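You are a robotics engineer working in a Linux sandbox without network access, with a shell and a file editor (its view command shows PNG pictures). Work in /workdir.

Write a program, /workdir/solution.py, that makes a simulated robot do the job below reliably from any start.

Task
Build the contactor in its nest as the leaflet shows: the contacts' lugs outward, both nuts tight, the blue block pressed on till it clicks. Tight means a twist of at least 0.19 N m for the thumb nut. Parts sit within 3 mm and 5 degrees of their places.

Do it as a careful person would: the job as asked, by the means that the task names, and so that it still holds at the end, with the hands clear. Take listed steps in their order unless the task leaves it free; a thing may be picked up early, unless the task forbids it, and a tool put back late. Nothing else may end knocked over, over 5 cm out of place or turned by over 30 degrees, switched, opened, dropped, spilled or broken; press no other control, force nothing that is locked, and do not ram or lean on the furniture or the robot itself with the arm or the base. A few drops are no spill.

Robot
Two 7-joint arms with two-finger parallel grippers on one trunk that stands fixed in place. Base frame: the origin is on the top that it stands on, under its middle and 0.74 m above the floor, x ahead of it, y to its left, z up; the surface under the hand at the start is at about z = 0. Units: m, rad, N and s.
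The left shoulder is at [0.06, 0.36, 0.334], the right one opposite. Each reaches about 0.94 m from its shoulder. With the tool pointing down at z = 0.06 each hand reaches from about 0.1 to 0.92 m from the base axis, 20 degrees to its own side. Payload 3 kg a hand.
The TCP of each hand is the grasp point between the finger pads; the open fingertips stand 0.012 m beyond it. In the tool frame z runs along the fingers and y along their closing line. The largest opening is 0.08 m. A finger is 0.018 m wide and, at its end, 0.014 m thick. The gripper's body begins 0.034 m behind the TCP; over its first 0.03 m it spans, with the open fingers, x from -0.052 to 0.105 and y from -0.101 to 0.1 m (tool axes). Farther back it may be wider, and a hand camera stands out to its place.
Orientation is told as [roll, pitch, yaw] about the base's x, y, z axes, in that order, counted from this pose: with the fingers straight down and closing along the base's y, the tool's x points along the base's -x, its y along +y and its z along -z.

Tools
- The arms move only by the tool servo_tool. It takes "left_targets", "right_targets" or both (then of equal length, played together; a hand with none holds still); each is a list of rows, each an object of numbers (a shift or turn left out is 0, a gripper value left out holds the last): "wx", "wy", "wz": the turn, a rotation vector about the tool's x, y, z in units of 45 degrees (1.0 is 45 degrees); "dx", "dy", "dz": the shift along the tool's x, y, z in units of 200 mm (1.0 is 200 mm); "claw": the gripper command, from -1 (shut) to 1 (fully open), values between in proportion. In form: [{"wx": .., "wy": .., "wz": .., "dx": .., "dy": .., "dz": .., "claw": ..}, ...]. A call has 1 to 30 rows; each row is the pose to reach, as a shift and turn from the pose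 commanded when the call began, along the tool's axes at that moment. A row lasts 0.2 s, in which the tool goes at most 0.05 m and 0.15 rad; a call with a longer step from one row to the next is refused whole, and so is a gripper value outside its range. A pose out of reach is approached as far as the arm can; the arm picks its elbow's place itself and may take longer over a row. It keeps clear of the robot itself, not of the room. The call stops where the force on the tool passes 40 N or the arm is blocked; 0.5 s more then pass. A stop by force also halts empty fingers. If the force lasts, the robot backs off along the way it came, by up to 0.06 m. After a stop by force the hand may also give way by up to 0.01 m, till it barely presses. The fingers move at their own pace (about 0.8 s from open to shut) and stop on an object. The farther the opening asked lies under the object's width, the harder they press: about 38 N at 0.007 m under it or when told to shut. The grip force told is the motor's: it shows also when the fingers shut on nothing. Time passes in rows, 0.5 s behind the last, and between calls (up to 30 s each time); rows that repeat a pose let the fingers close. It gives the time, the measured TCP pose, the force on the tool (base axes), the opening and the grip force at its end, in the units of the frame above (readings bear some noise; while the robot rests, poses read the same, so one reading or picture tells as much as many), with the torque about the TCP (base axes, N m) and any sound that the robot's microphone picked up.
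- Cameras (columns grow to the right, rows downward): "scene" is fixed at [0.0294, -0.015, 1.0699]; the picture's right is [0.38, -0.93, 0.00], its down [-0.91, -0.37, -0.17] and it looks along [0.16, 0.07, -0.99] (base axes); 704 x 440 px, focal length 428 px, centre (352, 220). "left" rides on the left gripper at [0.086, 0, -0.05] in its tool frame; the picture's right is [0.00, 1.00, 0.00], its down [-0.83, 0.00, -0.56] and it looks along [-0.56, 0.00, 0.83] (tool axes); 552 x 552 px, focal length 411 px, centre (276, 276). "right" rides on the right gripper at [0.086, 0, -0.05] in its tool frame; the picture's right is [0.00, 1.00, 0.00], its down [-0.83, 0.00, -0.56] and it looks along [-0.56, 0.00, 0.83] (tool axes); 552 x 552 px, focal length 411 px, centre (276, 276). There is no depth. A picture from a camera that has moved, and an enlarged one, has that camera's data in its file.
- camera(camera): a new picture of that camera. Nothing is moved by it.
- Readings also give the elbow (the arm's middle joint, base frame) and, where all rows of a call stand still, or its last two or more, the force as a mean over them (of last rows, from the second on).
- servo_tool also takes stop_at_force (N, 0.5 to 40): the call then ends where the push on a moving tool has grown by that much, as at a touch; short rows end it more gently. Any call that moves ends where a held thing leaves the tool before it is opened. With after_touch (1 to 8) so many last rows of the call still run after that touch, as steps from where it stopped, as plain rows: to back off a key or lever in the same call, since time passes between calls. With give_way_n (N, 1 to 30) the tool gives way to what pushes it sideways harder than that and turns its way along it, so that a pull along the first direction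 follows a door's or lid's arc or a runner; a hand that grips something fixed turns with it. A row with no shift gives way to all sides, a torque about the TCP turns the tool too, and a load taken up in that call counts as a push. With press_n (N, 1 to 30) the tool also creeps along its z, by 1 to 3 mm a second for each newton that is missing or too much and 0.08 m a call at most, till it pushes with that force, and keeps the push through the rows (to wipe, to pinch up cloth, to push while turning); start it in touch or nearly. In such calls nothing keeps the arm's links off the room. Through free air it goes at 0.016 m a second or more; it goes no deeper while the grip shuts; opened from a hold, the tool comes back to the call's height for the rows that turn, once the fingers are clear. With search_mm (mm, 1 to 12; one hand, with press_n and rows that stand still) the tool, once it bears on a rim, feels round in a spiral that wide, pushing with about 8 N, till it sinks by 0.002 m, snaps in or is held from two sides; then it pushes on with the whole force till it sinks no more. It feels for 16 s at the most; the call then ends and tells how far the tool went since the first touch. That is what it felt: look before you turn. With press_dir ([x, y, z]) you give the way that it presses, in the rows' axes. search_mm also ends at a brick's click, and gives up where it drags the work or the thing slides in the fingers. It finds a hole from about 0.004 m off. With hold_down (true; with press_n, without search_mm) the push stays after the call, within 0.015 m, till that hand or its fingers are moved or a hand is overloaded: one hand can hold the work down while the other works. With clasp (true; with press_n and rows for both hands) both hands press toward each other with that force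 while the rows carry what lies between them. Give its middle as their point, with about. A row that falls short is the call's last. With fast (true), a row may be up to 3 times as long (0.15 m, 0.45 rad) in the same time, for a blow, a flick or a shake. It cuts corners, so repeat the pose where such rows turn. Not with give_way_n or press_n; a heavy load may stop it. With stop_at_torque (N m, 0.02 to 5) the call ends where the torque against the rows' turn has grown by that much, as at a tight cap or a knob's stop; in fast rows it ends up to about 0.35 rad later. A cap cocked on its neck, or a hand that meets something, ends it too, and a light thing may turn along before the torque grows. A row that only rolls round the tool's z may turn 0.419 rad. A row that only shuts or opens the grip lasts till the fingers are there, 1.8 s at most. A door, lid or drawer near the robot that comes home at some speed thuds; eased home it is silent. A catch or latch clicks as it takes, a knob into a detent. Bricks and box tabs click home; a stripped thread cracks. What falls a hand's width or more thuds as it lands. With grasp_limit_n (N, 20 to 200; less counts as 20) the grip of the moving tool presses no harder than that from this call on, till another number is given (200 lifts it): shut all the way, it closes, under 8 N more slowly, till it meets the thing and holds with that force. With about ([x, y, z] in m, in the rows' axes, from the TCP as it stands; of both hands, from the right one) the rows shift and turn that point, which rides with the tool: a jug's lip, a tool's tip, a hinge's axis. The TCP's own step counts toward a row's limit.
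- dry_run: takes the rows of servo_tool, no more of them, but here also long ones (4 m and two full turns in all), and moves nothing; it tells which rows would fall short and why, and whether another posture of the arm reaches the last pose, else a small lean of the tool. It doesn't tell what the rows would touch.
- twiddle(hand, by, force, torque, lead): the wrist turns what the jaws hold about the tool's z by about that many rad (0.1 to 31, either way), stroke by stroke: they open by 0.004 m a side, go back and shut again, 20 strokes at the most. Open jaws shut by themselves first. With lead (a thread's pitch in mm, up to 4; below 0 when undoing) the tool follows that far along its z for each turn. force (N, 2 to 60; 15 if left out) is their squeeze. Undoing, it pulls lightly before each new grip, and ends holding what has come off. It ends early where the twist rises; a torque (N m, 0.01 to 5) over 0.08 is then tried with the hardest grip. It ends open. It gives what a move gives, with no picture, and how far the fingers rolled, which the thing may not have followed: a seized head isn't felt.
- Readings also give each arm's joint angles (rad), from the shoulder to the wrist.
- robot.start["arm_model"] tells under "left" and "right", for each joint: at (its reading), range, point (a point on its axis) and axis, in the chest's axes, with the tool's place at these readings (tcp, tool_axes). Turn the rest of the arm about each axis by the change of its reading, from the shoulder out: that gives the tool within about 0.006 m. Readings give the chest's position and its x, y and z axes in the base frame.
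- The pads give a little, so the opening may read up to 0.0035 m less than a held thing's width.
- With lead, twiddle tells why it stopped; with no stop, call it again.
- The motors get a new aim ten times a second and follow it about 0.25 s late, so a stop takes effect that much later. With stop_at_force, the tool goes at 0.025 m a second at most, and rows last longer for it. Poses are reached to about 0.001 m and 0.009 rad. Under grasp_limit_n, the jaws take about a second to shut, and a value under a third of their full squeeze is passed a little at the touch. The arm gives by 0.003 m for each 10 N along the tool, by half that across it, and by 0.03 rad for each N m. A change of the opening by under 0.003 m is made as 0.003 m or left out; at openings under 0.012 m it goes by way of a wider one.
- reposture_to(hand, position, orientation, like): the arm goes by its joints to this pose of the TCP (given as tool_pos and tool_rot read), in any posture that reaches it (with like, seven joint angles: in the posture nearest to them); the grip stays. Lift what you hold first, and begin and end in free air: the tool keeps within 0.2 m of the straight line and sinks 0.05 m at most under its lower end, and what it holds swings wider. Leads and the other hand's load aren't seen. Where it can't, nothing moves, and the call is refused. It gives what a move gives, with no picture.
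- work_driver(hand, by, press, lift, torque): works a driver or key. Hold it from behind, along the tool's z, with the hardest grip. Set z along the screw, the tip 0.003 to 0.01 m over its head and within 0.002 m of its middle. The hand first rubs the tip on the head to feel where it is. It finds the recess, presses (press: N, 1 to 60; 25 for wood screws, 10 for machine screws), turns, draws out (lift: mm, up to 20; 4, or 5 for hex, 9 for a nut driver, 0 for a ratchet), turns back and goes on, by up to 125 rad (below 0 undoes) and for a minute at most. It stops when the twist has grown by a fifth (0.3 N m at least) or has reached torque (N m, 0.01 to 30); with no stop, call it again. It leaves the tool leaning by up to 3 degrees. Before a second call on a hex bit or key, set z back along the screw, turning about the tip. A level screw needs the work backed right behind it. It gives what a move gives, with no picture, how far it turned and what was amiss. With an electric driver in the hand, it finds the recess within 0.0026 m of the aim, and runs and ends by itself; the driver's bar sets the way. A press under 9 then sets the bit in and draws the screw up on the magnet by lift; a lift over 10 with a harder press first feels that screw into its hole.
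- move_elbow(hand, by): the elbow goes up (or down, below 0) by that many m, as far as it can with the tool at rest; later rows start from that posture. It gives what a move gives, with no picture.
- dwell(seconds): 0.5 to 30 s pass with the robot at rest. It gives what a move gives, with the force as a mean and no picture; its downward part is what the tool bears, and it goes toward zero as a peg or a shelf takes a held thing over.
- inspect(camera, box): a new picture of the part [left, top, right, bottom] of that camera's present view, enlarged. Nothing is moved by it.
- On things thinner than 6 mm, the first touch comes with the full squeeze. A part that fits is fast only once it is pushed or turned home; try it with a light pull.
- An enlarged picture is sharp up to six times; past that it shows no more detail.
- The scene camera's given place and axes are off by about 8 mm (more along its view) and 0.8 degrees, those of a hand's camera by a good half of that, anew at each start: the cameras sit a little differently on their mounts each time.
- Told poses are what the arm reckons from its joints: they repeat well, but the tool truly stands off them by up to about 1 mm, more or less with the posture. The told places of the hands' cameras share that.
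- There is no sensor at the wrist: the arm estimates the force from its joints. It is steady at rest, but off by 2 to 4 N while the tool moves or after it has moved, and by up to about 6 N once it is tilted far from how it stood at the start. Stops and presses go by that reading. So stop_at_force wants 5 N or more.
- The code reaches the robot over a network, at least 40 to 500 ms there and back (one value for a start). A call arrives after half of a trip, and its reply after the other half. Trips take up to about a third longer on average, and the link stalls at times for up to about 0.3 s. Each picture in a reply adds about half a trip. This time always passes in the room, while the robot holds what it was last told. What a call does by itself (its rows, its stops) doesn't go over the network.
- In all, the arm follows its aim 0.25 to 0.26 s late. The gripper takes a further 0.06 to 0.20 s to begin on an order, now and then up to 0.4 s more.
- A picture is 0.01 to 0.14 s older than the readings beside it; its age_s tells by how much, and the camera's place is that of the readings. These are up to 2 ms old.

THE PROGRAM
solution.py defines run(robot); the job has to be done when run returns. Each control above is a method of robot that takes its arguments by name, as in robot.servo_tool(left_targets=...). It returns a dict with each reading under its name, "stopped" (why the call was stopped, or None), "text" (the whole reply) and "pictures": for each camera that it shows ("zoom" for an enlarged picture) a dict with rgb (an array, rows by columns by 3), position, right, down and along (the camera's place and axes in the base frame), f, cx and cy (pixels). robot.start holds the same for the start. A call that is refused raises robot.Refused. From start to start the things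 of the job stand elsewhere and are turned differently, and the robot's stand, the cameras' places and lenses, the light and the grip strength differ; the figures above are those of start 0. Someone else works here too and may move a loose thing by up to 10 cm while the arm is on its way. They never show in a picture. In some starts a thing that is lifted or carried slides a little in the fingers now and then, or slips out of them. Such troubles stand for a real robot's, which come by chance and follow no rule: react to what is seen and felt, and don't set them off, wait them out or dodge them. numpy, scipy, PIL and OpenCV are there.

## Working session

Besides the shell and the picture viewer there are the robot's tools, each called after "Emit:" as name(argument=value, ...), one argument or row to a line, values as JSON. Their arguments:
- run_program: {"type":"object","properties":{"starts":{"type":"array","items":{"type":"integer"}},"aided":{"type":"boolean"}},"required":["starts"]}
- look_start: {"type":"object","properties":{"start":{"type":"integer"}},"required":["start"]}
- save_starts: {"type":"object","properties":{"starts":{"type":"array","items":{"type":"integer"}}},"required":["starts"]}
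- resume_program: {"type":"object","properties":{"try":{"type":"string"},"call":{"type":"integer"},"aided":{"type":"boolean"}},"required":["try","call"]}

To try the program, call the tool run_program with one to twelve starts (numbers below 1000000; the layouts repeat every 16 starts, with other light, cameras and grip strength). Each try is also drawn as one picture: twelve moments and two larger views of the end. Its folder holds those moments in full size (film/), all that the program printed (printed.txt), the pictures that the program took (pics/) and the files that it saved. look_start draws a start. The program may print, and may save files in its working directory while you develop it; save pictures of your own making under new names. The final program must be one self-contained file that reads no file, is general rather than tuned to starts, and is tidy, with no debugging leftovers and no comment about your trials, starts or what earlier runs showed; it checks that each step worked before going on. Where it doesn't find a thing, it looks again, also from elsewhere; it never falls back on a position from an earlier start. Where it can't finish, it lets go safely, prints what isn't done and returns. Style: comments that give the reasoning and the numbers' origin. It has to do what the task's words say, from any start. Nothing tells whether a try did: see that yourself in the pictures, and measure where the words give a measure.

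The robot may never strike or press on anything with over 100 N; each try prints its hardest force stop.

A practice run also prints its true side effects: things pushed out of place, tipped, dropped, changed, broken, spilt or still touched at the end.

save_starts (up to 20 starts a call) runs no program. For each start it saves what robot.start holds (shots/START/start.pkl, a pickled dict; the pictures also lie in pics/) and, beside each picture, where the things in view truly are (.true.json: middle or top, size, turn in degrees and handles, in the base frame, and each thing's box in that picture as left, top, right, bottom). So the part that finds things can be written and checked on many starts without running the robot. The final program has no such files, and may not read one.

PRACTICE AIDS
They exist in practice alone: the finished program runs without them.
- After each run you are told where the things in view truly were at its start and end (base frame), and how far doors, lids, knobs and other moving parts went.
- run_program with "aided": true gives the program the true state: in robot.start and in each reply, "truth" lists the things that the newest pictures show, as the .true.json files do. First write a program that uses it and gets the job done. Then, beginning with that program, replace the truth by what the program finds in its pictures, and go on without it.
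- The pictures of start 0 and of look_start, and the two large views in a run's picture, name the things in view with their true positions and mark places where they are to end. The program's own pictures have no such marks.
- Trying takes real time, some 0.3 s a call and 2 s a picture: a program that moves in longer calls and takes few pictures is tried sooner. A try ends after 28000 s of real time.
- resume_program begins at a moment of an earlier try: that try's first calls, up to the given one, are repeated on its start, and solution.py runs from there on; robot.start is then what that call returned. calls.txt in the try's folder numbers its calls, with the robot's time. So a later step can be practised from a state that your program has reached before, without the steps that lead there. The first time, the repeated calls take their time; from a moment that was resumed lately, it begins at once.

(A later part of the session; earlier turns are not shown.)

```bash
cd /workdir && cat src/30_vision* src/40_finding*
```

```text
# ---------------------------------------------------------- fitting models

class Thing:
    """A model at a pose.  An imprint tells for each edge point how far beside it (pixels),
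    and how clearly, an earlier picture from the same side showed its edge."""

    def __init__(self, kind, T, imprint=None, shape=None):
        self.kind, self.T, self.imprint, self.shape = kind, T, imprint, shape or SHAPES[kind]

    def corners(self):
        return carry(self.T, np.vstack(self.shape.hulls))

    def top(self):
        return self.corners()[:, 2].max()

    def middle(self):
        return carry(self.T, self.shape.middle)

    def rest(self):
        return int(np.argmax([rest.T[2, :3] @ self.T[2, :3] for rest in rests(self.kind)]))

    def stance(self):
        """Its pose against the nearest way of lying on the mat: level, and at height 0, if it does lie so."""
        return self.T @ inv(rests(self.kind)[self.rest()].T)

    def askew(self):
        return tilt_of(self.stance()) > 5 * DEG

    def propped(self):
        """Whether it lies on or against another thing, and not flat on the mat."""
        return self.askew() or self.corners()[:, 2].min() > 2.5 * MM

    def freedom(self, slide, rise, spin):
        """The spread of its pose as it lies on the mat: it may slide and spin, but hardly rise or tilt."""
        up = abs(self.T[2, :3])
        spin *= bool(PERIODS[self.kind] or up[2] < 0.9)
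        return spread(*(slide + (rise - slide) * up), *(spin * up))


class View:
    """A picture, the camera's pose as told, and (T) its pose as best known."""

    def __init__(self, picture, mount=np.eye(4)):
        axes = np.array([picture["right"], picture["down"], picture["along"]]).T
        self.told = pose(picture["position"], Rotation.from_matrix(axes).as_matrix())
        self.T = self.told @ mount
        self.rgb, self.f = picture["rgb"], picture["f"]
        self.centre = np.array([picture["cx"], picture["cy"]]) - 0.5
        self.size = np.array(self.rgb.shape[1::-1])
        self.fingers = []
        # The root lifts the edges of the black frame; the blur calms the grain.
        self.image = cv2.GaussianBlur(np.sqrt(self.rgb.astype(np.float32) / 255), (0, 0), 0.9)

    @cached_property
    def tint(self):
        rgb = cv2.GaussianBlur(self.rgb.astype(np.float32), (0, 0), 1) + 6
        return np.log(rgb[..., ::2] / rgb[..., 1:2])

    @cached_property
    def grain(self):
        """The edges' directions, as doubled angles, so that it does not matter which side is the brighter."""
        dx, dy = (cv2.Sobel(self.image, cv2.CV_32F, *order, scale=0.25) for order in ((1, 0), (0, 1)))
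        field = np.dstack([(dx * dx - dy * dy).sum(2), (2 * dx * dy).sum(2)])
        return field / ((dx * dx + dy * dy).sum(2, keepdims=True) + 0.04 ** 2)

    @cached_property
    def solid(self):
        """1 where the picture does not show the mat.  Shade and glare pale its green, but keep the hue."""
        green = (self.tint[..., 0] < -0.12) & (abs(self.tint[..., 1] + 0.05) < 0.2)
        mat = np.median(self.tint[green], 0) if green.any() else np.array([-0.25, -0.05])
        depth, hue = self.tint @ mat / (mat @ mat), self.tint @ (mat[1], -mat[0]) / norm(mat)
        odd = np.float32(np.hypot((depth - 1) / 0.55, hue / 0.14))
        # A strong colour bleeds onto the mat beside it: there the outline is taken at half its strength.
        bled = (odd < 0.45 * cv2.dilate(odd, disc(3))) & (cv2.erode(odd, disc(3)) < 1)
        mask = np.uint8((odd > 1) & ~bled)
        # Bores, and the spring's inside, count as part of the thing round them.
        mask = cv2.morphologyEx(mask, cv2.MORPH_CLOSE, np.ones((3, 3), np.uint8))
        for outline in cv2.findContours(mask, cv2.RETR_LIST, cv2.CHAIN_APPROX_SIMPLE)[0]:
            if cv2.contourArea(outline) < (0.035 * self.scale(self.ground(outline.mean((0, 1))))) ** 2:
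                cv2.drawContours(mask, [outline], 0, 1, cv2.FILLED)
        return mask

    def project(self, points):
        local = carry(inv(self.T), points)
        return local[..., :2] / np.maximum(local[..., 2:], 1e-3) * self.f + self.centre

    def inside(self, pixels, border=0):
        return ((pixels >= border) & (pixels <= self.size - 1 - border)).all(-1)

    def ground(self, pixels, height=0.0):
        """Where the rays through these pixels meet a level plane."""
        local = (np.asarray(pixels, float) - self.centre) / self.f
        rays = np.concatenate([local, np.ones_like(local[..., :1])], -1) @ self.T[:3, :3].T
        return self.T[:3, 3] + rays * (height - self.T[2, 3]) / np.minimum(rays[..., 2:], -1e-3)

    def scale(self, point):
        """Pixels per metre at that point."""
        return self.f / norm(point - self.T[:3, 3])

    def visible(self, thing, others):
        """The numbers of the thing's edge points that nothing hides."""
        eye = self.T[:3, 3]
        points = carry(thing.T, thing.shape.outline(carry(inv(thing.T), eye)))
        keep = np.flatnonzero(self.inside(self.project(points), 4) & (thing.imprint is None or thing.imprint[:, 1] > 0.7))
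        for other in dict.fromkeys([thing, *self.fingers, *others]):
            back = inv(other.T)
            keep = keep[~other.shape.hides(carry(back, points[keep]), carry(back, eye))]
        return keep

    def edges(self, thing, keep):
        """Edge points in the model's frame, their pixels and their normals in the picture."""
        points = thing.shape.outline(carry(inv(thing.T), self.T[:3, 3]))[keep]
        pixels = self.project(carry(thing.T, points))
        along = unit(self.project(carry(thing.T, points + 1e-4 * thing.shape.tangents[keep])) - pixels)
        return points, pixels, np.c_[-along[:, 1], along[:, 0]]

    def measure(self, thing, keep, reach):
        """What edges gives, and what seek finds within reach (mm)."""
        points, pixels, normals = self.edges(thing, keep)
        beside = 0 if thing.imprint is None else thing.imprint[keep, :1]
        reach = max(2.0, reach * MM * self.scale(thing.middle()))
        return points, pixels, normals, *self.seek(pixels + beside * normals, normals, reach)

    def seek(self, pixels, normals, reach):
        """Looks along each normal for a colour step: gives its offset and its clearness (0 to 1)."""
        steps = np.arange(-int(reach) - 2, int(reach) + 3)
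        lines = pixels[:, None] + steps[:, None] * normals[:, None]
        along = np.c_[normals[:, 1], -normals[:, 0]][:, None]
        colours = sum(cv2.remap(self.image, (lines + k * along).astype(np.float32), None, cv2.INTER_LINEAR,
                                borderMode=cv2.BORDER_REPLICATE) for k in (-3, -1, 1, 3)) / 4
        slope = norm(colours[:, 2:] - colours[:, :-2], axis=2)
        before, peak, after, steps = slope[:, :-2], slope[:, 1:-1], slope[:, 2:], steps[2:-2]
        # Near steps are preferred to strong ones, as a part shows many parallel edges.
        merit = ((peak >= before) & (peak > after)) * peak / (peak + 0.06) * np.exp(-(steps / (0.85 * reach)) ** 2)
        best = np.arange(len(pixels)), merit.argmax(1)
        before, peak, after = before[best], peak[best], after[best]
        fraction = np.clip(0.5 * (before - after) / np.minimum(before - 2 * peak + after, -1e-9), -0.5, 0.5)
        return steps[best[1]] + fraction, (merit[best] > 0) * np.clip((peak - 0.012) / 0.03, 0, 1)


def fit(views, things, others=(), reaches=(2, 1.2, 0.7, 0.5), view_spread=None, mount_spread=None):
    """Moves things, and cameras too, till the models' edges lie on the pictures' edges.

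    things maps each thing to how far it may be from where it is thought to be (None: it is known).
    With view_spread each camera pose is corrected, with mount_spread all of them alike as well.
    reaches are the widths of the search, in mm, round by round.  others only hide edges.
    Gives the mount's correction.
    """
    movers = list(things) + list(views)
    spreads = list(things.values()) + [view_spread] * len(views) + [mount_spread]
    prior = np.concatenate([np.full(6, 1e-8) if s is None else np.maximum(s, 1e-8) for s in spreads]) ** -2
    first = [mover.T for mover in movers]
    state = np.zeros(len(prior))
    for number, reach in enumerate(reaches):
        if number % 3 == 0:
            shown = {(view, thing): view.visible(thing, [*things, *others]) for view in views for thing in things}
        rows, misses, weights, softness = [], [], [], []
        for (view, thing), keep in shown.items():
            if len(keep) == 0:
                continue
            points, pixels, normals, offsets, clearness = view.measure(thing, keep, reach)
            scale = view.scale(carry(thing.T, points.mean(0)))
            # An edge in the picture spans a plane with the camera; the point has to lie in it.
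            planes = unit(np.c_[normals, -(((pixels - view.centre) * normals).sum(1) + offsets) / view.f])
            relative = inv(view.T) @ thing.T
            seen, own = carry(relative, points), planes @ relative[:3, :3]
            row = np.zeros((len(keep), len(movers) + 1, 6))
            row[:, movers.index(thing)] = np.c_[own, np.cross(points, own)]
            row[:, movers.index(view)] = row[:, -1] = -np.c_[planes, np.cross(seen, planes)]
            rows.append(row.reshape(len(keep), -1))
            misses.append((planes * seen).sum(1))
            # Bevels blur an edge by about 0.3 mm, and no edge is better than a pixel.
            weights.append(clearness / max(0.3 * MM, 1 / scale) ** 2)
            softness.append(np.full(len(keep), max(0.35 * reach * MM, 0.7 / scale)))
        if not rows:
            break
        rows, misses, weights, softness = (np.concatenate(v) for v in (rows, misses, weights, softness))
        step = np.zeros(len(state))
        for _ in range(5):
            robust = weights / (1 + ((misses + rows @ step) / softness) ** 2)
            step = -np.linalg.solve(rows.T @ (robust[:, None] * rows) + np.diag(prior),
                                    rows.T @ (robust * misses) + prior * state)
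        state += step
        for i, mover in enumerate(movers):
            mount = twist(state[-6:]) if mover in views else np.eye(4)
            mover.T = first[i] @ mount @ twist(state[6 * i:6 * i + 6])
    return twist(state[-6:])


def borne_out(view, thing, others):
    """For each visible edge point of a thing, how clearly the picture shows an edge just there (0 to 1)."""
    keep = view.visible(thing, others)
    if len(keep) == 0:
        return np.zeros(0)
    *_, offsets, clearness = view.measure(thing, keep, 0.7)
    near = max(1.0, 0.35 * MM * view.scale(thing.middle())) if thing.imprint is None else 0.7
    return clearness * (abs(offsets) < near)


def support(view, thing, others=()):
    """The share of a thing's visible edges that the picture bears out: some 0.8 at the true pose, 0.3 at a false one."""
    marks = borne_out(view, thing, others)
    return float(marks.mean()) if len(marks) >= 12 else 0.0


def imprint_of(view, thing, others):
    keep, imprint = view.visible(thing, others), np.zeros((len(thing.shape.points), 2))
    if len(keep):
        *_, offsets, clearness = view.measure(thing, keep, 0.7)
        imprint[keep] = np.c_[offsets, clearness * (abs(offsets) < 2)]
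    return imprint


def scan(view, thing, poses, others, blur):
    """Rates many poses of a thing at once, by how well edges in the picture run along the model's."""
    keep = view.visible(thing, others)
    if len(keep) == 0:
        return np.zeros(len(poses))
    keep = keep[::max(1, len(keep) // 400)]
    field = cv2.GaussianBlur(view.grain, (0, 0), max(0.7, blur * MM * view.scale(thing.T[:3, 3])))
    poses = inv(view.T) @ np.array(poses)
    points = thing.shape.outline(carry(inv(thing.T), view.T[:3, 3]))[keep]
    ends = [(points + k * thing.shape.tangents[keep]) @ poses[:, :3, :3].transpose(0, 2, 1) + poses[:, None, :3, 3]
            for k in (0, 1e-4)]
    pixels, ahead = (e[..., :2] / e[..., 2:] * view.f + view.centre for e in ends)
    along = unit(ahead - pixels)
    found = cv2.remap(field, pixels.astype(np.float32), None, cv2.INTER_LINEAR)
    return (found[..., 0] * (along[..., 1] ** 2 - along[..., 0] ** 2)
            - found[..., 1] * 2 * along[..., 0] * along[..., 1]).mean(1)


def best_fit(view, thing, poses, freedom, others, blur, count=5):
    """Fits a thing from where it is and from the most promising of many poses; gives the best support and pose.

    One fit alone may latch on to the wrong one of several parallel edges.  blur is half the poses' spacing, in mm.
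    """
    rated = []
    for T in [thing.T, *poses[np.argsort(-scan(view, thing, poses, others, blur))[:count]]]:
        trial = Thing(thing.kind, T, thing.imprint)
        fit([view], {trial: freedom}, others, np.array([2, 1.4, 1, 0.7, 0.5, 0.4]) * blur)
        rated.append((support(view, trial, others), trial.T))
    return max(rated, key=rating_of)


# ---------------------------------------------------------- finding things

def rating_of(pair):
    return pair[0]


def fill(canvas, outlines, value=1):
    for pixels in outlines:
        corners = np.round(np.clip(pixels, -2e4, 2e4) * 16).astype(np.int32)
        cv2.fillConvexPoly(canvas, cv2.convexHull(corners), value, shift=4)
    return canvas


def disc(radius):
    return cv2.getStructuringElement(cv2.MORPH_ELLIPSE, (2 * radius + 1, 2 * radius + 1))


def silhouette(view, things):
    hulls = (carry(thing.T, hull) for thing in things for hull in thing.shape.hulls)
    ahead = [hull for hull in hulls if carry(inv(view.T), hull)[:, 2].max() > 0]
    return fill(np.zeros(view.solid.shape, np.uint8), [view.project(hull) for hull in ahead])


def stencil(outlines, rim):
    """A silhouette and the band round it, and where their picture begins."""
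    everything = np.vstack(outlines)
    corner = np.floor(everything.min(0)).astype(int) - rim - 1
    size = np.ceil(everything.max(0)).astype(int) + rim + 2 - corner
    inner = fill(np.zeros(size[::-1], np.uint8), [pixels - corner for pixels in outlines])
    cv2.drawContours(inner, cv2.findContours(inner, cv2.RETR_EXTERNAL, cv2.CHAIN_APPROX_SIMPLE)[0], -1, 1, cv2.FILLED)
    return inner, cv2.dilate(inner, disc(rim)) - inner, corner


def best_match(signs, inner, band):
    match = cv2.matchTemplate(signs, np.float32(inner / inner.sum() - band / band.sum()) / 2, cv2.TM_CCORR)
    _, score, _, place = cv2.minMaxLoc(match)
    return score, np.array(place)


def window(image, corner, size):
    """A cut-out that may reach over the picture's border, where it is zero."""
    return cv2.warpAffine(image, np.c_[np.eye(2), -corner], tuple(int(n) for n in size), flags=cv2.INTER_NEAREST)


def evidence(view, known):
    """+1 where something unknown stands, -1 on bare mat, 0 where known things are in the way."""
    signs = 2 * view.solid.astype(np.float32) - 1
    signs[(cv2.dilate(silhouette(view, [*known, *view.fingers]), disc(3)) > 0) & (signs > 0)] = 0
    return signs


def tinted(tint, kind):
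    """How well a tint suits a kind of thing.  Glare washes a colour out, so strong colours get more tolerance."""
    return np.exp(-(norm(tint - TINTS[kind], axis=-1) / (0.3 + 0.8 * norm(TINTS[kind]))) ** 4)


def likeness(view, thing, signs):
    """How well a thing fills its silhouette, how bare the mat is round it, and how true its colour is."""
    outlines = [view.project(carry(thing.T, hull)) for hull in thing.shape.hulls]
    if not view.inside(np.vstack(outlines)).any():
        return 0.0, 0.0, 0.0
    inner, band, corner = stencil(outlines, max(2, int(4 * MM * view.scale(thing.T[:3, 3]))))
    cut, tint = (window(image, corner, inner.shape[::-1]) for image in (signs, view.tint))
    mine = (inner > 0) & (cut > 0)
    if not mine.any():
        return cut[inner > 0].mean(), 0.0, 0.0
    return cut[inner > 0].mean(), -cut[band > 0].mean(), tinted(np.median(tint[mine], 0), thing.kind)


def guesses(view, signs, blob, kind, rest):
    """The poses of a thing, lying on the mat like rest, whose silhouettes match a blob best."""
    shape = SHAPES[kind]
    middle = carry(rest, shape.middle)
    pixel, area = blob.mean(0), len(blob)
    spot = view.ground(pixel, middle[2])
    shrink = min(1.0, 45 / area ** 0.5)
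    small = cv2.resize(signs, None, fx=shrink, fy=shrink, interpolation=cv2.INTER_AREA)
    play = int(np.ptp(blob, axis=0).max() * shrink * 0.4) + 2
    period = PERIODS[kind] if abs(rest[2, 2]) > 0.95 else 360
    yaws, found = np.arange(0, max(period, 1), 7.5) * DEG, []
    for yaw in yaws:
        T = flat(*spot, yaw) @ pose(-middle) @ rest
        outlines = [(view.project(carry(T, hull)) + 0.5) * shrink - 0.5 for hull in shape.hulls]
        if not 0.12 < cv2.contourArea(cv2.convexHull(np.vstack(outlines).astype(np.float32))) / area / shrink ** 2 < 3:
            found.append((-1, T))
            continue
        inner, band, corner = stencil(outlines, 3)
        cut = window(small, corner - play, np.array(inner.shape[::-1]) + 2 * play)
        score, place = best_match(cut, inner, band)
        found.append((score, pose(view.ground(pixel + (place - play) / shrink, middle[2]) - spot) @ T))
    scores = np.array([score for score, _ in found])
    peaks = (scores >= np.roll(scores, 1)) & (scores >= np.roll(scores, -1)) & (scores > max(0.55, scores.max() - 0.1))
    return [found[i][1] for i in np.argsort(-scores) if peaks[i]][:4]


def settle(view, thing, others, play=2):
    """Fits a thing that lies on the mat, within play steps of 1.5 mm; it may turn, but hardly rise or tilt."""
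    blur, freedom = max(0.75, 0.8 / (MM * view.scale(thing.T[:3, 3]))), thing.freedom(3, 0.1, 5)
    steps, place = span(play, 2 * blur), pose(thing.T[:3, 3])
    poses = place @ lattice(steps, steps, 0, 0, 0, span(freedom[3:].any(), 3)) @ inv(place) @ thing.T
    sureness, thing.T = best_fit(view, thing, poses, freedom, others, blur, play - 1)
    return sureness


def rate(view, thing, signs, others):
    """Fits a thing that lies on the mat.  Gives its rating by silhouette, colour and edges, and its merit.

    The rating favours a face with few edges; the merit counts the edges that are borne out, against those that are not.
    """
    sureness = settle(view, thing, others)
    filled, bare, colour = likeness(view, thing, signs)
    outline = (filled + bare) / 2 * colour
    merit = outline ** 2 * (sureness - 0.35) * len(view.visible(thing, others)) * (0.8 if thing.rest() else 1)
    return outline * sureness ** 0.5, merit


def find(view, kinds, known, fallen=()):
    """The things of these kinds that a picture shows beside the known ones, each with its rating.

    Kinds named in fallen may lie any way up.
    """
    signs, found = evidence(view, known), []
    count, labels = cv2.connectedComponents(cv2.morphologyEx(np.uint8(signs > 0), cv2.MORPH_OPEN, disc(2)))
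    choice = [(kind, rest.T) for kind in kinds for rest in rests(kind)[:None if kind in fallen else 1]]
    for label in range(1, count):
        for _ in range(3):      # things that overlap in the picture make one blob
            blob = np.argwhere((labels == label) & (signs > 0))[:, ::-1]
            if len(blob) < 100:
                break
            scale = MM * view.scale(view.ground(blob.mean(0)))
            things = [Thing(kind, T) for kind, rest in choice if scale > 0.6 and 150 < len(blob) / scale ** 2 < 70000
                      for T in guesses(view, signs, blob, kind, rest)]
            rated = [(*rate(view, thing, signs, known), thing) for thing in things if likeness(view, thing, signs)[2] > 0.3]
            rating, merit, best = max(rated, key=rating_of, default=(0, 0, None))
            if rating < 0.3:
                break
            rivals = [(more, thing) for less, more, thing in rated
                      if less > 0.8 * rating and thing.kind == best.kind and thing.rest() != best.rest()]
            found.append((rating, max([(merit, best), *rivals], key=rating_of)[1]))
            signs = evidence(view, [*known, *(thing for _, thing in found)])
    return found


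def attitudes(kind):
    """The ways in which a part may be turned as it lies on others: up to 45 degrees off a rest."""
    tilts = [T for T in lattice(0, 0, 0, span(3, 15), span(3, 15), 0) if tilt_of(T) < 48 * DEG]
    for rest in rests(kind):
        period = PERIODS[kind] if abs(rest.T[2, 2]) > 0.95 else 360
        yield from ((tilt @ flat(yaw=angle * DEG) @ rest.T)[:3, :3] for angle in range(0, period or 1, 15) for tilt in tilts)


def discount(view, known):
    """Dims the edges in a view's grain that the known things account for."""
    lines = np.zeros(view.solid.shape, np.uint8)
    for thing in known:
        _, pixels, normals = view.edges(thing, view.visible(thing, known))
        for pixel, along in zip(pixels, 2 * normals[:, ::-1] * (1, -1)):
            cv2.line(lines, *np.round([pixel - along, pixel + along]).astype(int).tolist(), 1, 3)
    view.grain = view.grain * (1 - np.float32(0.8) * lines[..., None])


def suspects(view, kind, point, known):
    """Rough guesses, from one picture, at a part that lies anyhow near point; the likeliest first."""
    shape, signs, eye = SHAPES[kind], evidence(view, known), view.T[:3, 3]
    # The part is made 44 pixels long, so that half a step of turn moves its ends by about three.
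    shrink = 44 / (norm(shape.high - shape.low) * view.scale(point))
    colour = np.where(signs < 0, -1, tinted(view.tint, kind) * (3 + signs) / 4 - 0.2)
    image = cv2.resize(np.float32(np.dstack([view.grain, colour])), None, fx=shrink, fy=shrink, interpolation=cv2.INTER_AREA)
    # All stamps are laid on all places within 80 mm that have some of the part's colour.
    centre, reach = view.project(point) * shrink, int(0.08 * view.scale(point) * shrink)
    cut = window(cv2.GaussianBlur(image, (0, 0), 1), np.round(centre) - reach - 24, [2 * reach + 48] * 2)
    patches = np.lib.stride_tricks.sliding_window_view(cut, (48, 48, 3))[:, :, 0]
    promise = cv2.blur(cut[..., 2].clip(0) * norm(cut[..., :2], axis=2), (25, 25))[24:-23, 24:-23]
    y, x = np.unravel_index(np.argsort(-promise, None)[:2500], promise.shape)
    turns, stamps = list(attitudes(kind)), []
    for axes in turns:
        thing, stamp = Thing(kind, pose(point - axes @ shape.middle, axes)), np.zeros((48, 48, 3), np.float32)
        _, pixels, normals = view.edges(thing, view.visible(thing, ()))
        inner = fill(np.zeros((48, 48), np.uint8),
                     [view.project(carry(thing.T, hull)) * shrink - centre + 24 for hull in shape.hulls])
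        band = cv2.dilate(inner, disc(3)) - inner
        stamp[..., 2] = 0.25 * (inner / inner.sum() - band / band.sum())
        cells = np.clip(np.round(pixels * shrink - centre + 24).astype(int), 0, 47)
        doubled = np.c_[normals[:, 0] ** 2 - normals[:, 1] ** 2, 2 * normals.prod(1)]
        np.add.at(stamp[..., :2], (cells[:, 1], cells[:, 0]), doubled / max(len(cells), 1))
        stamps.append(stamp.ravel())
    scores = np.array(stamps) @ patches[y, x].reshape(len(x), -1).T
    for i in np.argsort(-scores.max(1)):
        best = scores[i].argmax()
        spot = view.ground(view.project(point) + (np.array([x[best], y[best]]) - reach) / shrink, point[2])
        # Seen in another direction, a part looks the same if it is turned along with the line of sight.
        axes = turn(*np.cross(unit(point - eye), unit(spot - eye))) @ turns[i]
        yield Thing(kind, pose(spot - axes @ shape.middle, axes))


def best_move(views, thing, moves, blur):
    """Of these moves about a thing's middle, the one that suits all views best: its rating, and the thing so moved."""
    poses = pose(thing.middle()) @ moves @ pose(-thing.middle()) @ thing.T
    scores = sum(scan(view, thing, poses, (), blur) for view in views)
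    return scores.max(), Thing(thing.kind, poses[scores.argmax()])


def pinned(views, thing, known):
    """Fits a suspect to all views, from coarse to fine.  Gives its support, and the thing."""
    size = norm(thing.shape.high - thing.shape.low) / MM
    for step in (6, 4, 2):
        moves = lattice(*[span(1, step * size / 150)] * 3, *[span(1, step)] * 3)
        thing = best_move(views, thing, moves, step * size / 200)[1]
    fit(views, {thing: spread(2, 2, 2, 4, 4, 4)}, known, (1.5, 1.2, 1, 0.7, 0.5, 0.5))
    # It cannot lie within another thing or the mat, and about a third of its edges have to be in sight.
    inner = thing.middle() + 0.85 * (carry(thing.T, thing.shape.points) - thing.middle())
    clash = np.mean(sum(other.shape.holds(carry(inv(other.T), inner)) for other in known) + (inner[:, 2] < 0) > 0)
    twin = any(other.kind == thing.kind and norm(other.middle() - thing.middle()) < 4 * MM for other in known)
    marks = np.concatenate([borne_out(view, thing, known) for view in views])
    return marks.sum() / max(len(marks), 0.33 * len(inner) * len(views)) - clash - twin, thing


def find_propped(views, kind, point, known):
    """The best pose that several views bear out for a part that lies anyhow near point, and its support."""
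    size, rough, starts = norm(SHAPES[kind].high - SHAPES[kind].low) / MM, [], []
    for view in views:
        discount(view, known)
    for view in views:
        for thing in itertools.islice(suspects(view, kind, point, known), 200):
            # One view does not tell the depth, nor the tilt well; the others do.
            ray = unit(thing.middle() - view.T[:3, 3])
            rough.append(best_move(views, thing, np.array([pose(depth * MM * ray) for depth in span(16, 2.5)]), size / 40))
    for _, thing in sorted(rough, key=rating_of, reverse=True):
        if all(norm(untwist(inv(other.T) @ thing.T) / spread(10, 10, 10, 25, 25, 25)) > 1 for other in starts):
            starts.append(thing)
        if len(starts) == 20:
            break
    return max((pinned(views, thing, known) for thing in starts), key=rating_of, default=(0, None))


def follow(view, part, others):
    """Follows a held part by its imprint, as the camera rides with the fingers.  Gives the support.

    Between the pads a part can slide and swing about the closing line, and turn a little about the hand's axis.
    """
    hand = view.fingers[0].T
    inside, pads = inv(hand) @ part.T, hand @ flat(z=-8 * MM)
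    freedom = np.kron(np.eye(2), abs(inside[:3, :3].T)) @ spread(2, 0.6, 2, 0.6, 2, 1.4)
    freedom[5] *= bool(PERIODS[part.kind])
    fit([view], {part: 0.15 * freedom}, others, (0.7, 0.5, 0.3, 0.2))
    sureness, trial = support(view, part, others), Thing(part.kind, part.T, part.imprint)
    if sureness < 0.55:     # of a part that slid, only the edges along the slide stay put
        # A wider search would offer the edges of like parts beneath.
        for count, stride in ((3, 1.4), (3, 0.5)):
            slips = lattice(span(count, stride), 0, span(count, stride), 0, span(4, 2 * stride), span(2, 2 * stride))
            best, trial.T = best_fit(view, trial, pads @ slips @ inv(pads) @ trial.T, freedom, others, stride / 2, 10)
        if best > sureness + 0.15:
            sureness, part.T = best, trial.T
    return sureness


def sighted(view, thing, others=()):
    """Where a big thing shows in a picture whose camera may be up to 18 mm off; gives the support too."""
    poses = view.T @ lattice(span(9, 2), span(9, 2), span(1, 10), 0, 0, 0) @ inv(view.T) @ thing.T
    return best_fit(view, thing, poses, spread(4, 4, 4, 0.5, 0.5, 1), others, 1.3)


def calibrated(views, stand):
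    """Corrects views of the stand, and its pose; gives the camera mount's correction and the poorest view's support."""
    corners = np.array(list(itertools.product(*zip(stand.shape.low, stand.shape.high))))
    sightings = [(view, view.project(carry(T, corners))) for view in views for sure, T in [sighted(view, stand)] if sure > 0.4]
    if len(sightings) < 2:
        return np.eye(4), 0.0
    # The mounts are told to be off by some 5 mm (more along the view) and half a degree; each pose, by under 1 mm.
    mount_spread, stand_spread = spread(5, 5, 8, 0.5, 0.5, 0.5), spread(10, 10, 0, 0, 0, 3)

    def misses(values):
        mount, T = twist(values[:6] * mount_spread), stand.T @ twist(values[6:] * stand_spread)
        return np.concatenate([values] + [(view.project(carry(view.T @ inv(view.T @ mount) @ T, corners)) - pixels).ravel() / 2
                                          for view, pixels in sightings])

    values = least_squares(misses, np.zeros(12), loss="soft_l1").x
    mount, stand.T = twist(values[:6] * mount_spread), stand.T @ twist(values[6:] * stand_spread)
    for view in views:
        view.T = view.T @ mount
    mount = mount @ fit(views, {stand: stand_spread}, (), (2, 1.5, 1.2, 1, 0.7, 0.5),
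                        spread(0.4, 0.4, 0.4, 0.04, 0.04, 0.04), mount_spread)
    return mount, min(support(view, stand) for view in views)


def find_leaflet(views):
    """The leaflet faces the robot, and its foot is a patch of the mat that no view shows bare."""
    cell, first = 3 * MM, np.array([0.3, -0.8])
    x, y = np.meshgrid(first[0] + cell * np.arange(220), first[1] + cell * np.arange(534))
    seen = np.array([cv2.remap(evidence(view, []), np.float32(view.project(np.dstack([x, y, 0 * x]))), None,
                               cv2.INTER_NEAREST) for view in views])
    signs = np.where(seen.min(0) < 0, -1, seen.max(0))
    found = []
    for yaw in np.arange(60, 121, 2) * DEG:
        inner, band, corner = stencil([carry(flat(yaw=yaw), SHAPES["leaflet"].hulls[0])[:, :2] / cell], 5)
        score, place = best_match(signs, inner, band)
        found.append((score, flat(*(first + (place - corner) * cell), 0, yaw)))
    score, T = max(found, key=rating_of)
    return Thing("leaflet", T) if score > 0.25 else None
```

```bash
cd /workdir && cat src/50_arm* src/60_room*
```

```text
# -------------------------------------------------------------------- arms
# The hand's frame is the tool's, turned over so that z points up the hand.  An
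# upright hand is then flat(x, y, z, yaw), and yaw tells where its camera is.

CAMERA = pose((0.086, 0, 0.05), turn(y=34.28 * DEG) @ np.array([[0, -1, 0], [-1, 0, 0], [0, 0, -1]]))
ROW_UNITS = np.array([0.2, -0.2, -0.2, 45 * DEG, -45 * DEG, -45 * DEG])
WIDE = 80
# The force reading is off by up to 4 N in motion, so a lighter touch would be a false alarm.
TOUCH = 6
# The arms' feet and the camera's post, as x, y and the radius within which dry runs let no part of a hand come.
PILLARS = np.array([(0.06, 0.36, 0.097), (0.06, -0.36, 0.097), (0, 0, 0.024)])
UTMOST = 1.05
SHARES = np.linspace(0, 1, 41)[:, None]
BULK = skin(palm_model()[:7] + finger_model(30), 30)


@lru_cache(None)
def finger_shape(opening):
    """What the fingers hide in a picture; a little bulkier than they are."""
    return Shape(finger_model(opening, 1.5), 50)


def between(start, goal, stride=0.047, swing=0.14):
    """Poses on the straight way to goal, no farther apart than a row may go."""
    step = untwist(inv(start) @ goal)
    count = max(1, int(np.ceil(max(norm(step[:3]) / stride, norm(step[3:]) / swing))))
    return [start @ twist(step * (i + 1) / count) for i in range(count)]


def off_pillars(poses, points):
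    """For each pose, how far these points of the hand keep from the pillars."""
    places = points @ poses[:, :2, :3].transpose(0, 2, 1) + poses[:, None, :2, 3]
    return (norm(places[:, :, None] - PILLARS[:, :2], axis=3) - PILLARS[:, 2]).min((1, 2))


class Arm:
    def __init__(self, robot, hand):
        self.robot, self.hand, self.side = robot, hand, 1 if hand == "left" else -1
        self.reply = robot.start
        self.shoulder = np.add(robot.start["chest position"], robot.start["arm_model"][hand]["point"][1])
        self.aim = self.told()          # the pose last commanded, from which rows count
        self.mount = np.eye(4)          # how the camera truly sits, against how it is told to
        self.slack = np.eye(4)          # what the last look at the frame said the told pose is off by
        # High over its own side: out of the other arm's way, and of its camera's.
        self.home = flat(0.4, 0.38 * self.side, 0.68, np.pi)
        self.parked = False
        self.sounds = []

    def read(self, name):
        return self.reply[f"{self.hand}_{name}"]

    def told(self):
        axes = Rotation.from_euler("xyz", self.read("tool_rot")).as_matrix() @ turn(z=np.pi)
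        return pose(self.read("tool_pos"), axes)

    @property
    def opening(self):
        return self.read("opening") / MM

    def steps(self, poses):
        """Shifts and turns from the present aim; a turn counts on past half a circle, as the robot takes it."""
        steps = [np.zeros(6)]
        for T in poses:
            step = untwist(inv(self.aim) @ T)
            other = np.r_[step[:3], step[3:] - 2 * np.pi * unit(step[3:])]
            steps.append(min(step, other, key=lambda choice: norm(choice - steps[-1])))
        return np.array(steps)

    def rows(self, poses, opening=None):
        """The fingers wait for three rows, as a way begins by rising clear."""
        rows = [dict(zip(("dx", "dy", "dz", "wx", "wy", "wz"), step.tolist())) for step in self.steps(poses)[1:] / ROW_UNITS]
        for row in rows[min(3, len(rows) - 1):] if opening is not None else ():
            row["claw"] = float(np.clip(2 * opening / WIDE - 1, -1, 1))
        return {f"{self.hand}_targets": rows}

    def call(self, tool, **arguments):
        try:
            self.reply = getattr(self.robot, tool)(**arguments)
        except self.robot.Refused as refusal:
            raise Trouble(f"the {self.hand} arm refused {tool}: {refusal}") from refusal

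    def servo(self, poses, opening=None, **options):
        """Plays rows; gives why they were stopped, or None."""
        self.call("servo_tool", **self.rows(poses, opening), **options)
        self.parked = False
        self.sounds.append(str(self.reply.get("heard")))
        stopped, short = self.reply["stopped"], "out of reach" in self.reply["text"]
        self.aim = self.told() if stopped or short else poses[-1]
        if short and not stopped and self.miss(poses[-1]) > 5:
            raise Trouble(f"the {self.hand} arm fell short of its aim")
        return stopped

    def miss(self, T):
        """How far the hand is off a pose, in mm; 0.6 degrees count as one."""
        step = untwist(inv(T) @ self.told())
        return max(norm(step[:3]) / MM, norm(step[3:]) / (0.6 * DEG))

    def move(self, waypoints, opening=None, stride=0.047, **options):
        poses = [T for a, b in zip([self.aim, *waypoints], waypoints) for T in between(a, b, stride)]
        poses.append(poses[-1])         # a row to settle in, as a picture often follows
        while poses:
            fitting = norm(np.diff(self.steps(poses[:30])[:, 3:], axis=0), axis=1) < 0.149
            count = int(np.cumprod(fitting).sum())
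            stopped, poses = self.servo(poses[:count], opening, **options), poses[count:]
            if stopped:
                raise Trouble(f"the {self.hand} arm stopped on its way: {stopped}")
        if self.miss(self.aim) > 1.7:       # it lags where a joint has far to go
            self.servo([self.aim] * 5)

    def eased(self, goal, drifts):
        """Where the robot itself is in the way of a goal: the goal moved away from it, by the least drift that will do."""
        place = goal[:2, 3]
        away = unit(place - min(PILLARS[:, :2], key=lambda pillar: norm(place - pillar)))
        goals = [flat(*drift * MM * away) @ goal for drift in (0, *drifts)] * bool(off_pillars(goal[None], BULK)[0] < 0.08)
        return next((T for T in goals if self.can(between(self.aim, T, 0.02))), goal)

    def rise(self, height, stride=0.047):
        self.move([self.eased(raised(self.aim, height), (12, 25, 50))], stride=stride)

    def feel(self, goal, stride=1.6 * MM, force=TOUCH):
        """Goes slowly to goal, or till it touches something; gives why it stopped, or None."""
        poses = between(self.aim, goal, stride, 0.04)
        for first in range(0, len(poses), 30):
            stopped = self.servo(poses[first:first + 30], stop_at_force=force)
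            if stopped:
                return stopped
        return None

    def corrected(self, now, wanted):
        """The aim that takes the hand from where it is seen to where it is wanted.

        The motors' aims lie on a grid of 1 mm and half a degree, so only whole steps tell truly.
        """
        shift = np.round((wanted[:3, 3] - now[:3, 3]) / MM) * MM
        swing = np.round(untwist(wanted @ inv(now))[3:] / (0.5 * DEG)) * 0.5 * DEG
        return pose(self.aim[:3, 3] + shift, turn(*swing) @ self.aim[:3, :3])

    def grip(self, opening):
        return self.servo([self.aim], opening)

    def push(self, force):
        """Presses down, and eases off again by as much as the arm gave: 0.3 mm for each newton."""
        resting = self.read("wrist_force")[2]
        self.servo([self.aim] * 15, press_n=force)
        self.aim = self.told()
        self.servo([raised(self.aim, max(0.0, self.read("wrist_force")[2] - resting) * 0.3 * MM)] * 3)
        self.aim = self.told()

    def screw(self, angle, torque, squeeze):
        """Turns a nut on an M5 stud (pitch 0.8 mm); says whether the twist rose to this torque."""
        self.call("twiddle", hand=self.hand, by=angle, force=squeeze, torque=torque, lead=np.copysign(0.8, angle))
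        self.aim = self.told()
        return "rose to the torque" in str(self.reply["stopped"])

    def can(self, poses, opening=None):
        """Asks the robot whether the arm can follow these poses without meeting its limits or itself."""
        try:
            return f"{self.hand} hand would fall short" not in self.robot.dry_run(**self.rows(poses, opening))
        except self.robot.Refused:
            return False

    def unwind(self):
        """At home the arm takes its plain posture again, so that its elbow cannot drift from job to job."""
        self.call("reposture_to", hand=self.hand, position=self.home[:3, 3].tolist(), orientation=[0, 0, 0],
                  like=[-0.03, -0.45, 0, 1.6, 0, 1.99, -0.05])
        self.aim, self.parked = self.told(), True

    def view(self, picture):
        view = View(picture, self.mount)
        view.arm = self
        view.fingers = [Thing("fingers", self.seen(view), shape=finger_shape(round(self.opening)))]
        return view

    def seen(self, view):
        """The hand's pose in a view; the camera's pose is told more steadily than the tool's."""
        return view.T @ inv(CAMERA @ self.mount)

    def look(self):
        return self.view(self.robot.camera(camera=self.hand)["pictures"][self.hand])

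    def look_closely(self):
        """The whole view at twice the size, put together from its enlarged quarters."""
        tiles = [[self.robot.inspect(camera=self.hand, box=[x, y, x + 276, y + 276])["pictures"]["zoom"]
                  for x in (0, 276)] for y in (0, 276)]
        return self.view({**tiles[0][0], "rgb": np.vstack([np.hstack([tile["rgb"] for tile in row]) for row in tiles])})

    def wrists(self, poses):
        """Where the wrist joint is for these poses, and the last joint's angle from the middle of its range."""
        ahead, up, place = poses[:, :3, 0], poses[:, :3, 2], poses[:, :3, 3]
        inward = unit(np.cross(up, np.cross(self.shoulder - place, up)))
        roll = self.side * np.arctan2((np.cross(inward, ahead) * up).sum(1), (inward * ahead).sum(1))
        return place + 0.207 * up + 0.088 * inward, wrap(roll + 0.785)

    def undersides(self, poses):
        """Points 70 mm under the middle of the wrist and of the forearm, which bulges some 80 mm to its side."""
        wrists = self.wrists(poses)[0]
        upward = unit(self.shoulder + (0, 0, 0.35) - wrists)
        across = unit(np.cross(poses[:, :3, 2], wrists - poses[:, :3, 3]))
        return np.array([wrists + a * across + b * upward for a in span(2, 0.04) for b in (0, 0.06, 0.12)]) - (0, 0, 0.07)

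    def strain(self, poses):
        """How near each pose is to the arm's limits, or to the robot itself: 0 is easy, 1 is hard, UTMOST the limit.

        By the arm's model the wrist is 0.19 to 0.72 m from the shoulder, and rolls 2.86 rad either way.
        """
        poses = np.array(poses)
        wrists, roll = self.wrists(poses)
        stretch = abs(norm(wrists - self.shoulder, axis=1) - 0.456) / 0.25
        # In dry runs the forearm passes the post at 75 mm from its axis, and no nearer.
        forearms = wrists[:, :2] + SHARES[::2, None] * (self.shoulder - wrists)[:, :2]
        room = np.minimum(off_pillars(poses, BULK), norm(forearms, axis=2).min(0) - 0.075)
        return np.max([stretch, abs(roll) / 2.75, 1 - room / 0.2 + 0.05 * (room < 0)], axis=0)


# ------------------------------------------------------ room for the hands

PALM = np.vstack([skin(palm_model()[:6], 8), skin(palm_model()[6:], 20)])


@lru_cache(None)
def finger_skin(opening):
    return skin(finger_model(opening), 3)


def tracks(start, goal, foot):
    """Lines over the mat from start to goal: straight, in arcs round the arm's foot, and bowed away from the post."""
    bow = np.sin(np.pi * SHARES)
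    straight = start + SHARES * (goal - start)
    ends = np.array([(norm(end - foot), np.arctan2(*(end - foot)[::-1])) for end in (start, goal)])
    radius, angle = np.hsplit(ends[0] + SHARES * (ends[1] - ends[0]), 2)
    yield straight
    for size in (0.05, 0.1, 0.15, 0.22):
        yield foot + (radius + size * bow) * np.c_[np.cos(angle), np.sin(angle)]
        yield straight + size * bow * unit((0.35, 0) - (start + goal) / 2)


class Relief:
    """The height of all that stands on the mat, on a grid of 1 mm.

    What clears it at some pose also clears it all the way straight up from there.
    """
    FIRST, SIZE = np.array([-0.25, -0.9]), np.array([1150, 1800])
    # Side margins in mm for the fingers and for the rest of the hand: ample, fair, and the least.
    MARGINS = ((3, 12), (2, 7), (1, 4))

    def __init__(self, things):
        layers = []
        for thing in things:
            for hull in thing.shape.hulls:
                low, high = carry(thing.T, hull).reshape(2, -1, 3)
                steps = 30 if thing.kind == "leaflet" else 1
                for i in range(steps):
                    layers.append(np.vstack([low + (high - low) * k / steps for k in (i, i + 1)]))
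        heights = np.zeros(self.SIZE[::-1], np.float32)
        for layer in sorted(layers, key=lambda layer: layer[:, 2].max()):
            fill(heights, [(layer[:, :2] - self.FIRST) / MM], float(layer[:, 2].max()))
        self.grown = {0: heights}

    def under(self, points, margin=0):
        if margin not in self.grown:
            kernel = disc(margin) if margin < 10 else np.ones((2 * margin - 3,) * 2, np.uint8)
            self.grown[margin] = cv2.dilate(self.grown[0], kernel)
        cells = np.clip(np.round((points[..., :2] - self.FIRST) / MM).astype(int), 0, self.SIZE - 1)
        return self.grown[margin][cells[..., 1], cells[..., 0]]

    def gap(self, points, margin):
        return (points[..., 2] - self.under(points, margin)).min()

    def tightness(self, arm, T, opening):
        """0 where the hand has ample room, 2 where it has the least that will do, None where it has not."""
        fingers, palm = carry(T, finger_skin(round(opening))), carry(T, PALM)
        if self.gap(arm.undersides(T[None]), 45) < 0:
            return None
        level = None
        for i, (near, far) in reversed(list(enumerate(self.MARGINS))):
            if self.gap(fingers, near) < 0.5 * MM or self.gap(palm, far) < 0.7 * far * MM:
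                break
            level = i
        return level

    def route(self, arm, start, goal, load=None):
        """Waypoints from start to goal: up, across as low as is safe, and down.  None where there is no way.

        load is points of a held part, in the hand's frame.
        """
        hand = np.vstack([finger_skin(WIDE)[::5], finger_skin(0)[::5], PALM[::3]] + ([] if load is None else [load]))
        first, last = (Rotation.from_matrix(T[:3, :3]).as_euler("ZYX") for T in (start, goal))
        spin, strained = wrap(last[0] - first[0]), [(0.06, None)]
        for track, sweep in itertools.product(tracks(start[:2, 3], goal[:2, 3], arm.shoulder[:2]),
                                              (spin, spin - np.copysign(2 * np.pi, spin))):
            length = norm(np.diff(track, axis=0), axis=1).max() * len(track)
            count = int(max(length / 0.044, abs(sweep) / 0.125, norm(last[1:] - first[1:]) / 0.06)) + 2
            shares = np.linspace(0, 1, count)[:, None]
            angles = first + shares * np.r_[sweep, last[1:] - first[1:]]
            places = np.transpose([np.interp(shares[:, 0], SHARES[:, 0], values) for values in track.T])
            across = [pose((*place, 0), axes) for place, axes in zip(places, Rotation.from_euler("ZYX", angles).as_matrix())]
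            # The arm cuts corners by some 15 mm at full speed.
            safe = max(20 * MM - self.gap(np.array([carry(T, hand) for T in across]), 22),
                       10 * MM - self.gap(arm.undersides(np.array(across)), 45))
            heights = np.maximum(safe, start[2, 3] + shares[:, 0] * (goal[2, 3] - start[2, 3]))
            across = [raised(T, z) for T, z in zip(across, heights)]
            way = [across[0], *across, across[-1], goal]
            # Where an end of the way is strained, or near a pillar, the rest of it may be as much so.
            strains, rooms = arm.strain([start, *way]), off_pillars(np.array([start, *way]), hand)
            excess = strains.max() - max(0.93, *(strains[[0, -1]] + 0.025))
            if safe < 0.5 and rooms.min() >= min(0.005, *(rooms[[0, -1]] - 0.005)):
                if excess <= 0:
                    return way
                strained.append((excess, way))
        return min(strained, key=rating_of)[1]


def thinned(way):
    """Enough of a route's waypoints for a dry run."""
    return way[1:-2:max(1, (len(way) + 2) // 6)] + way[-2:]
```

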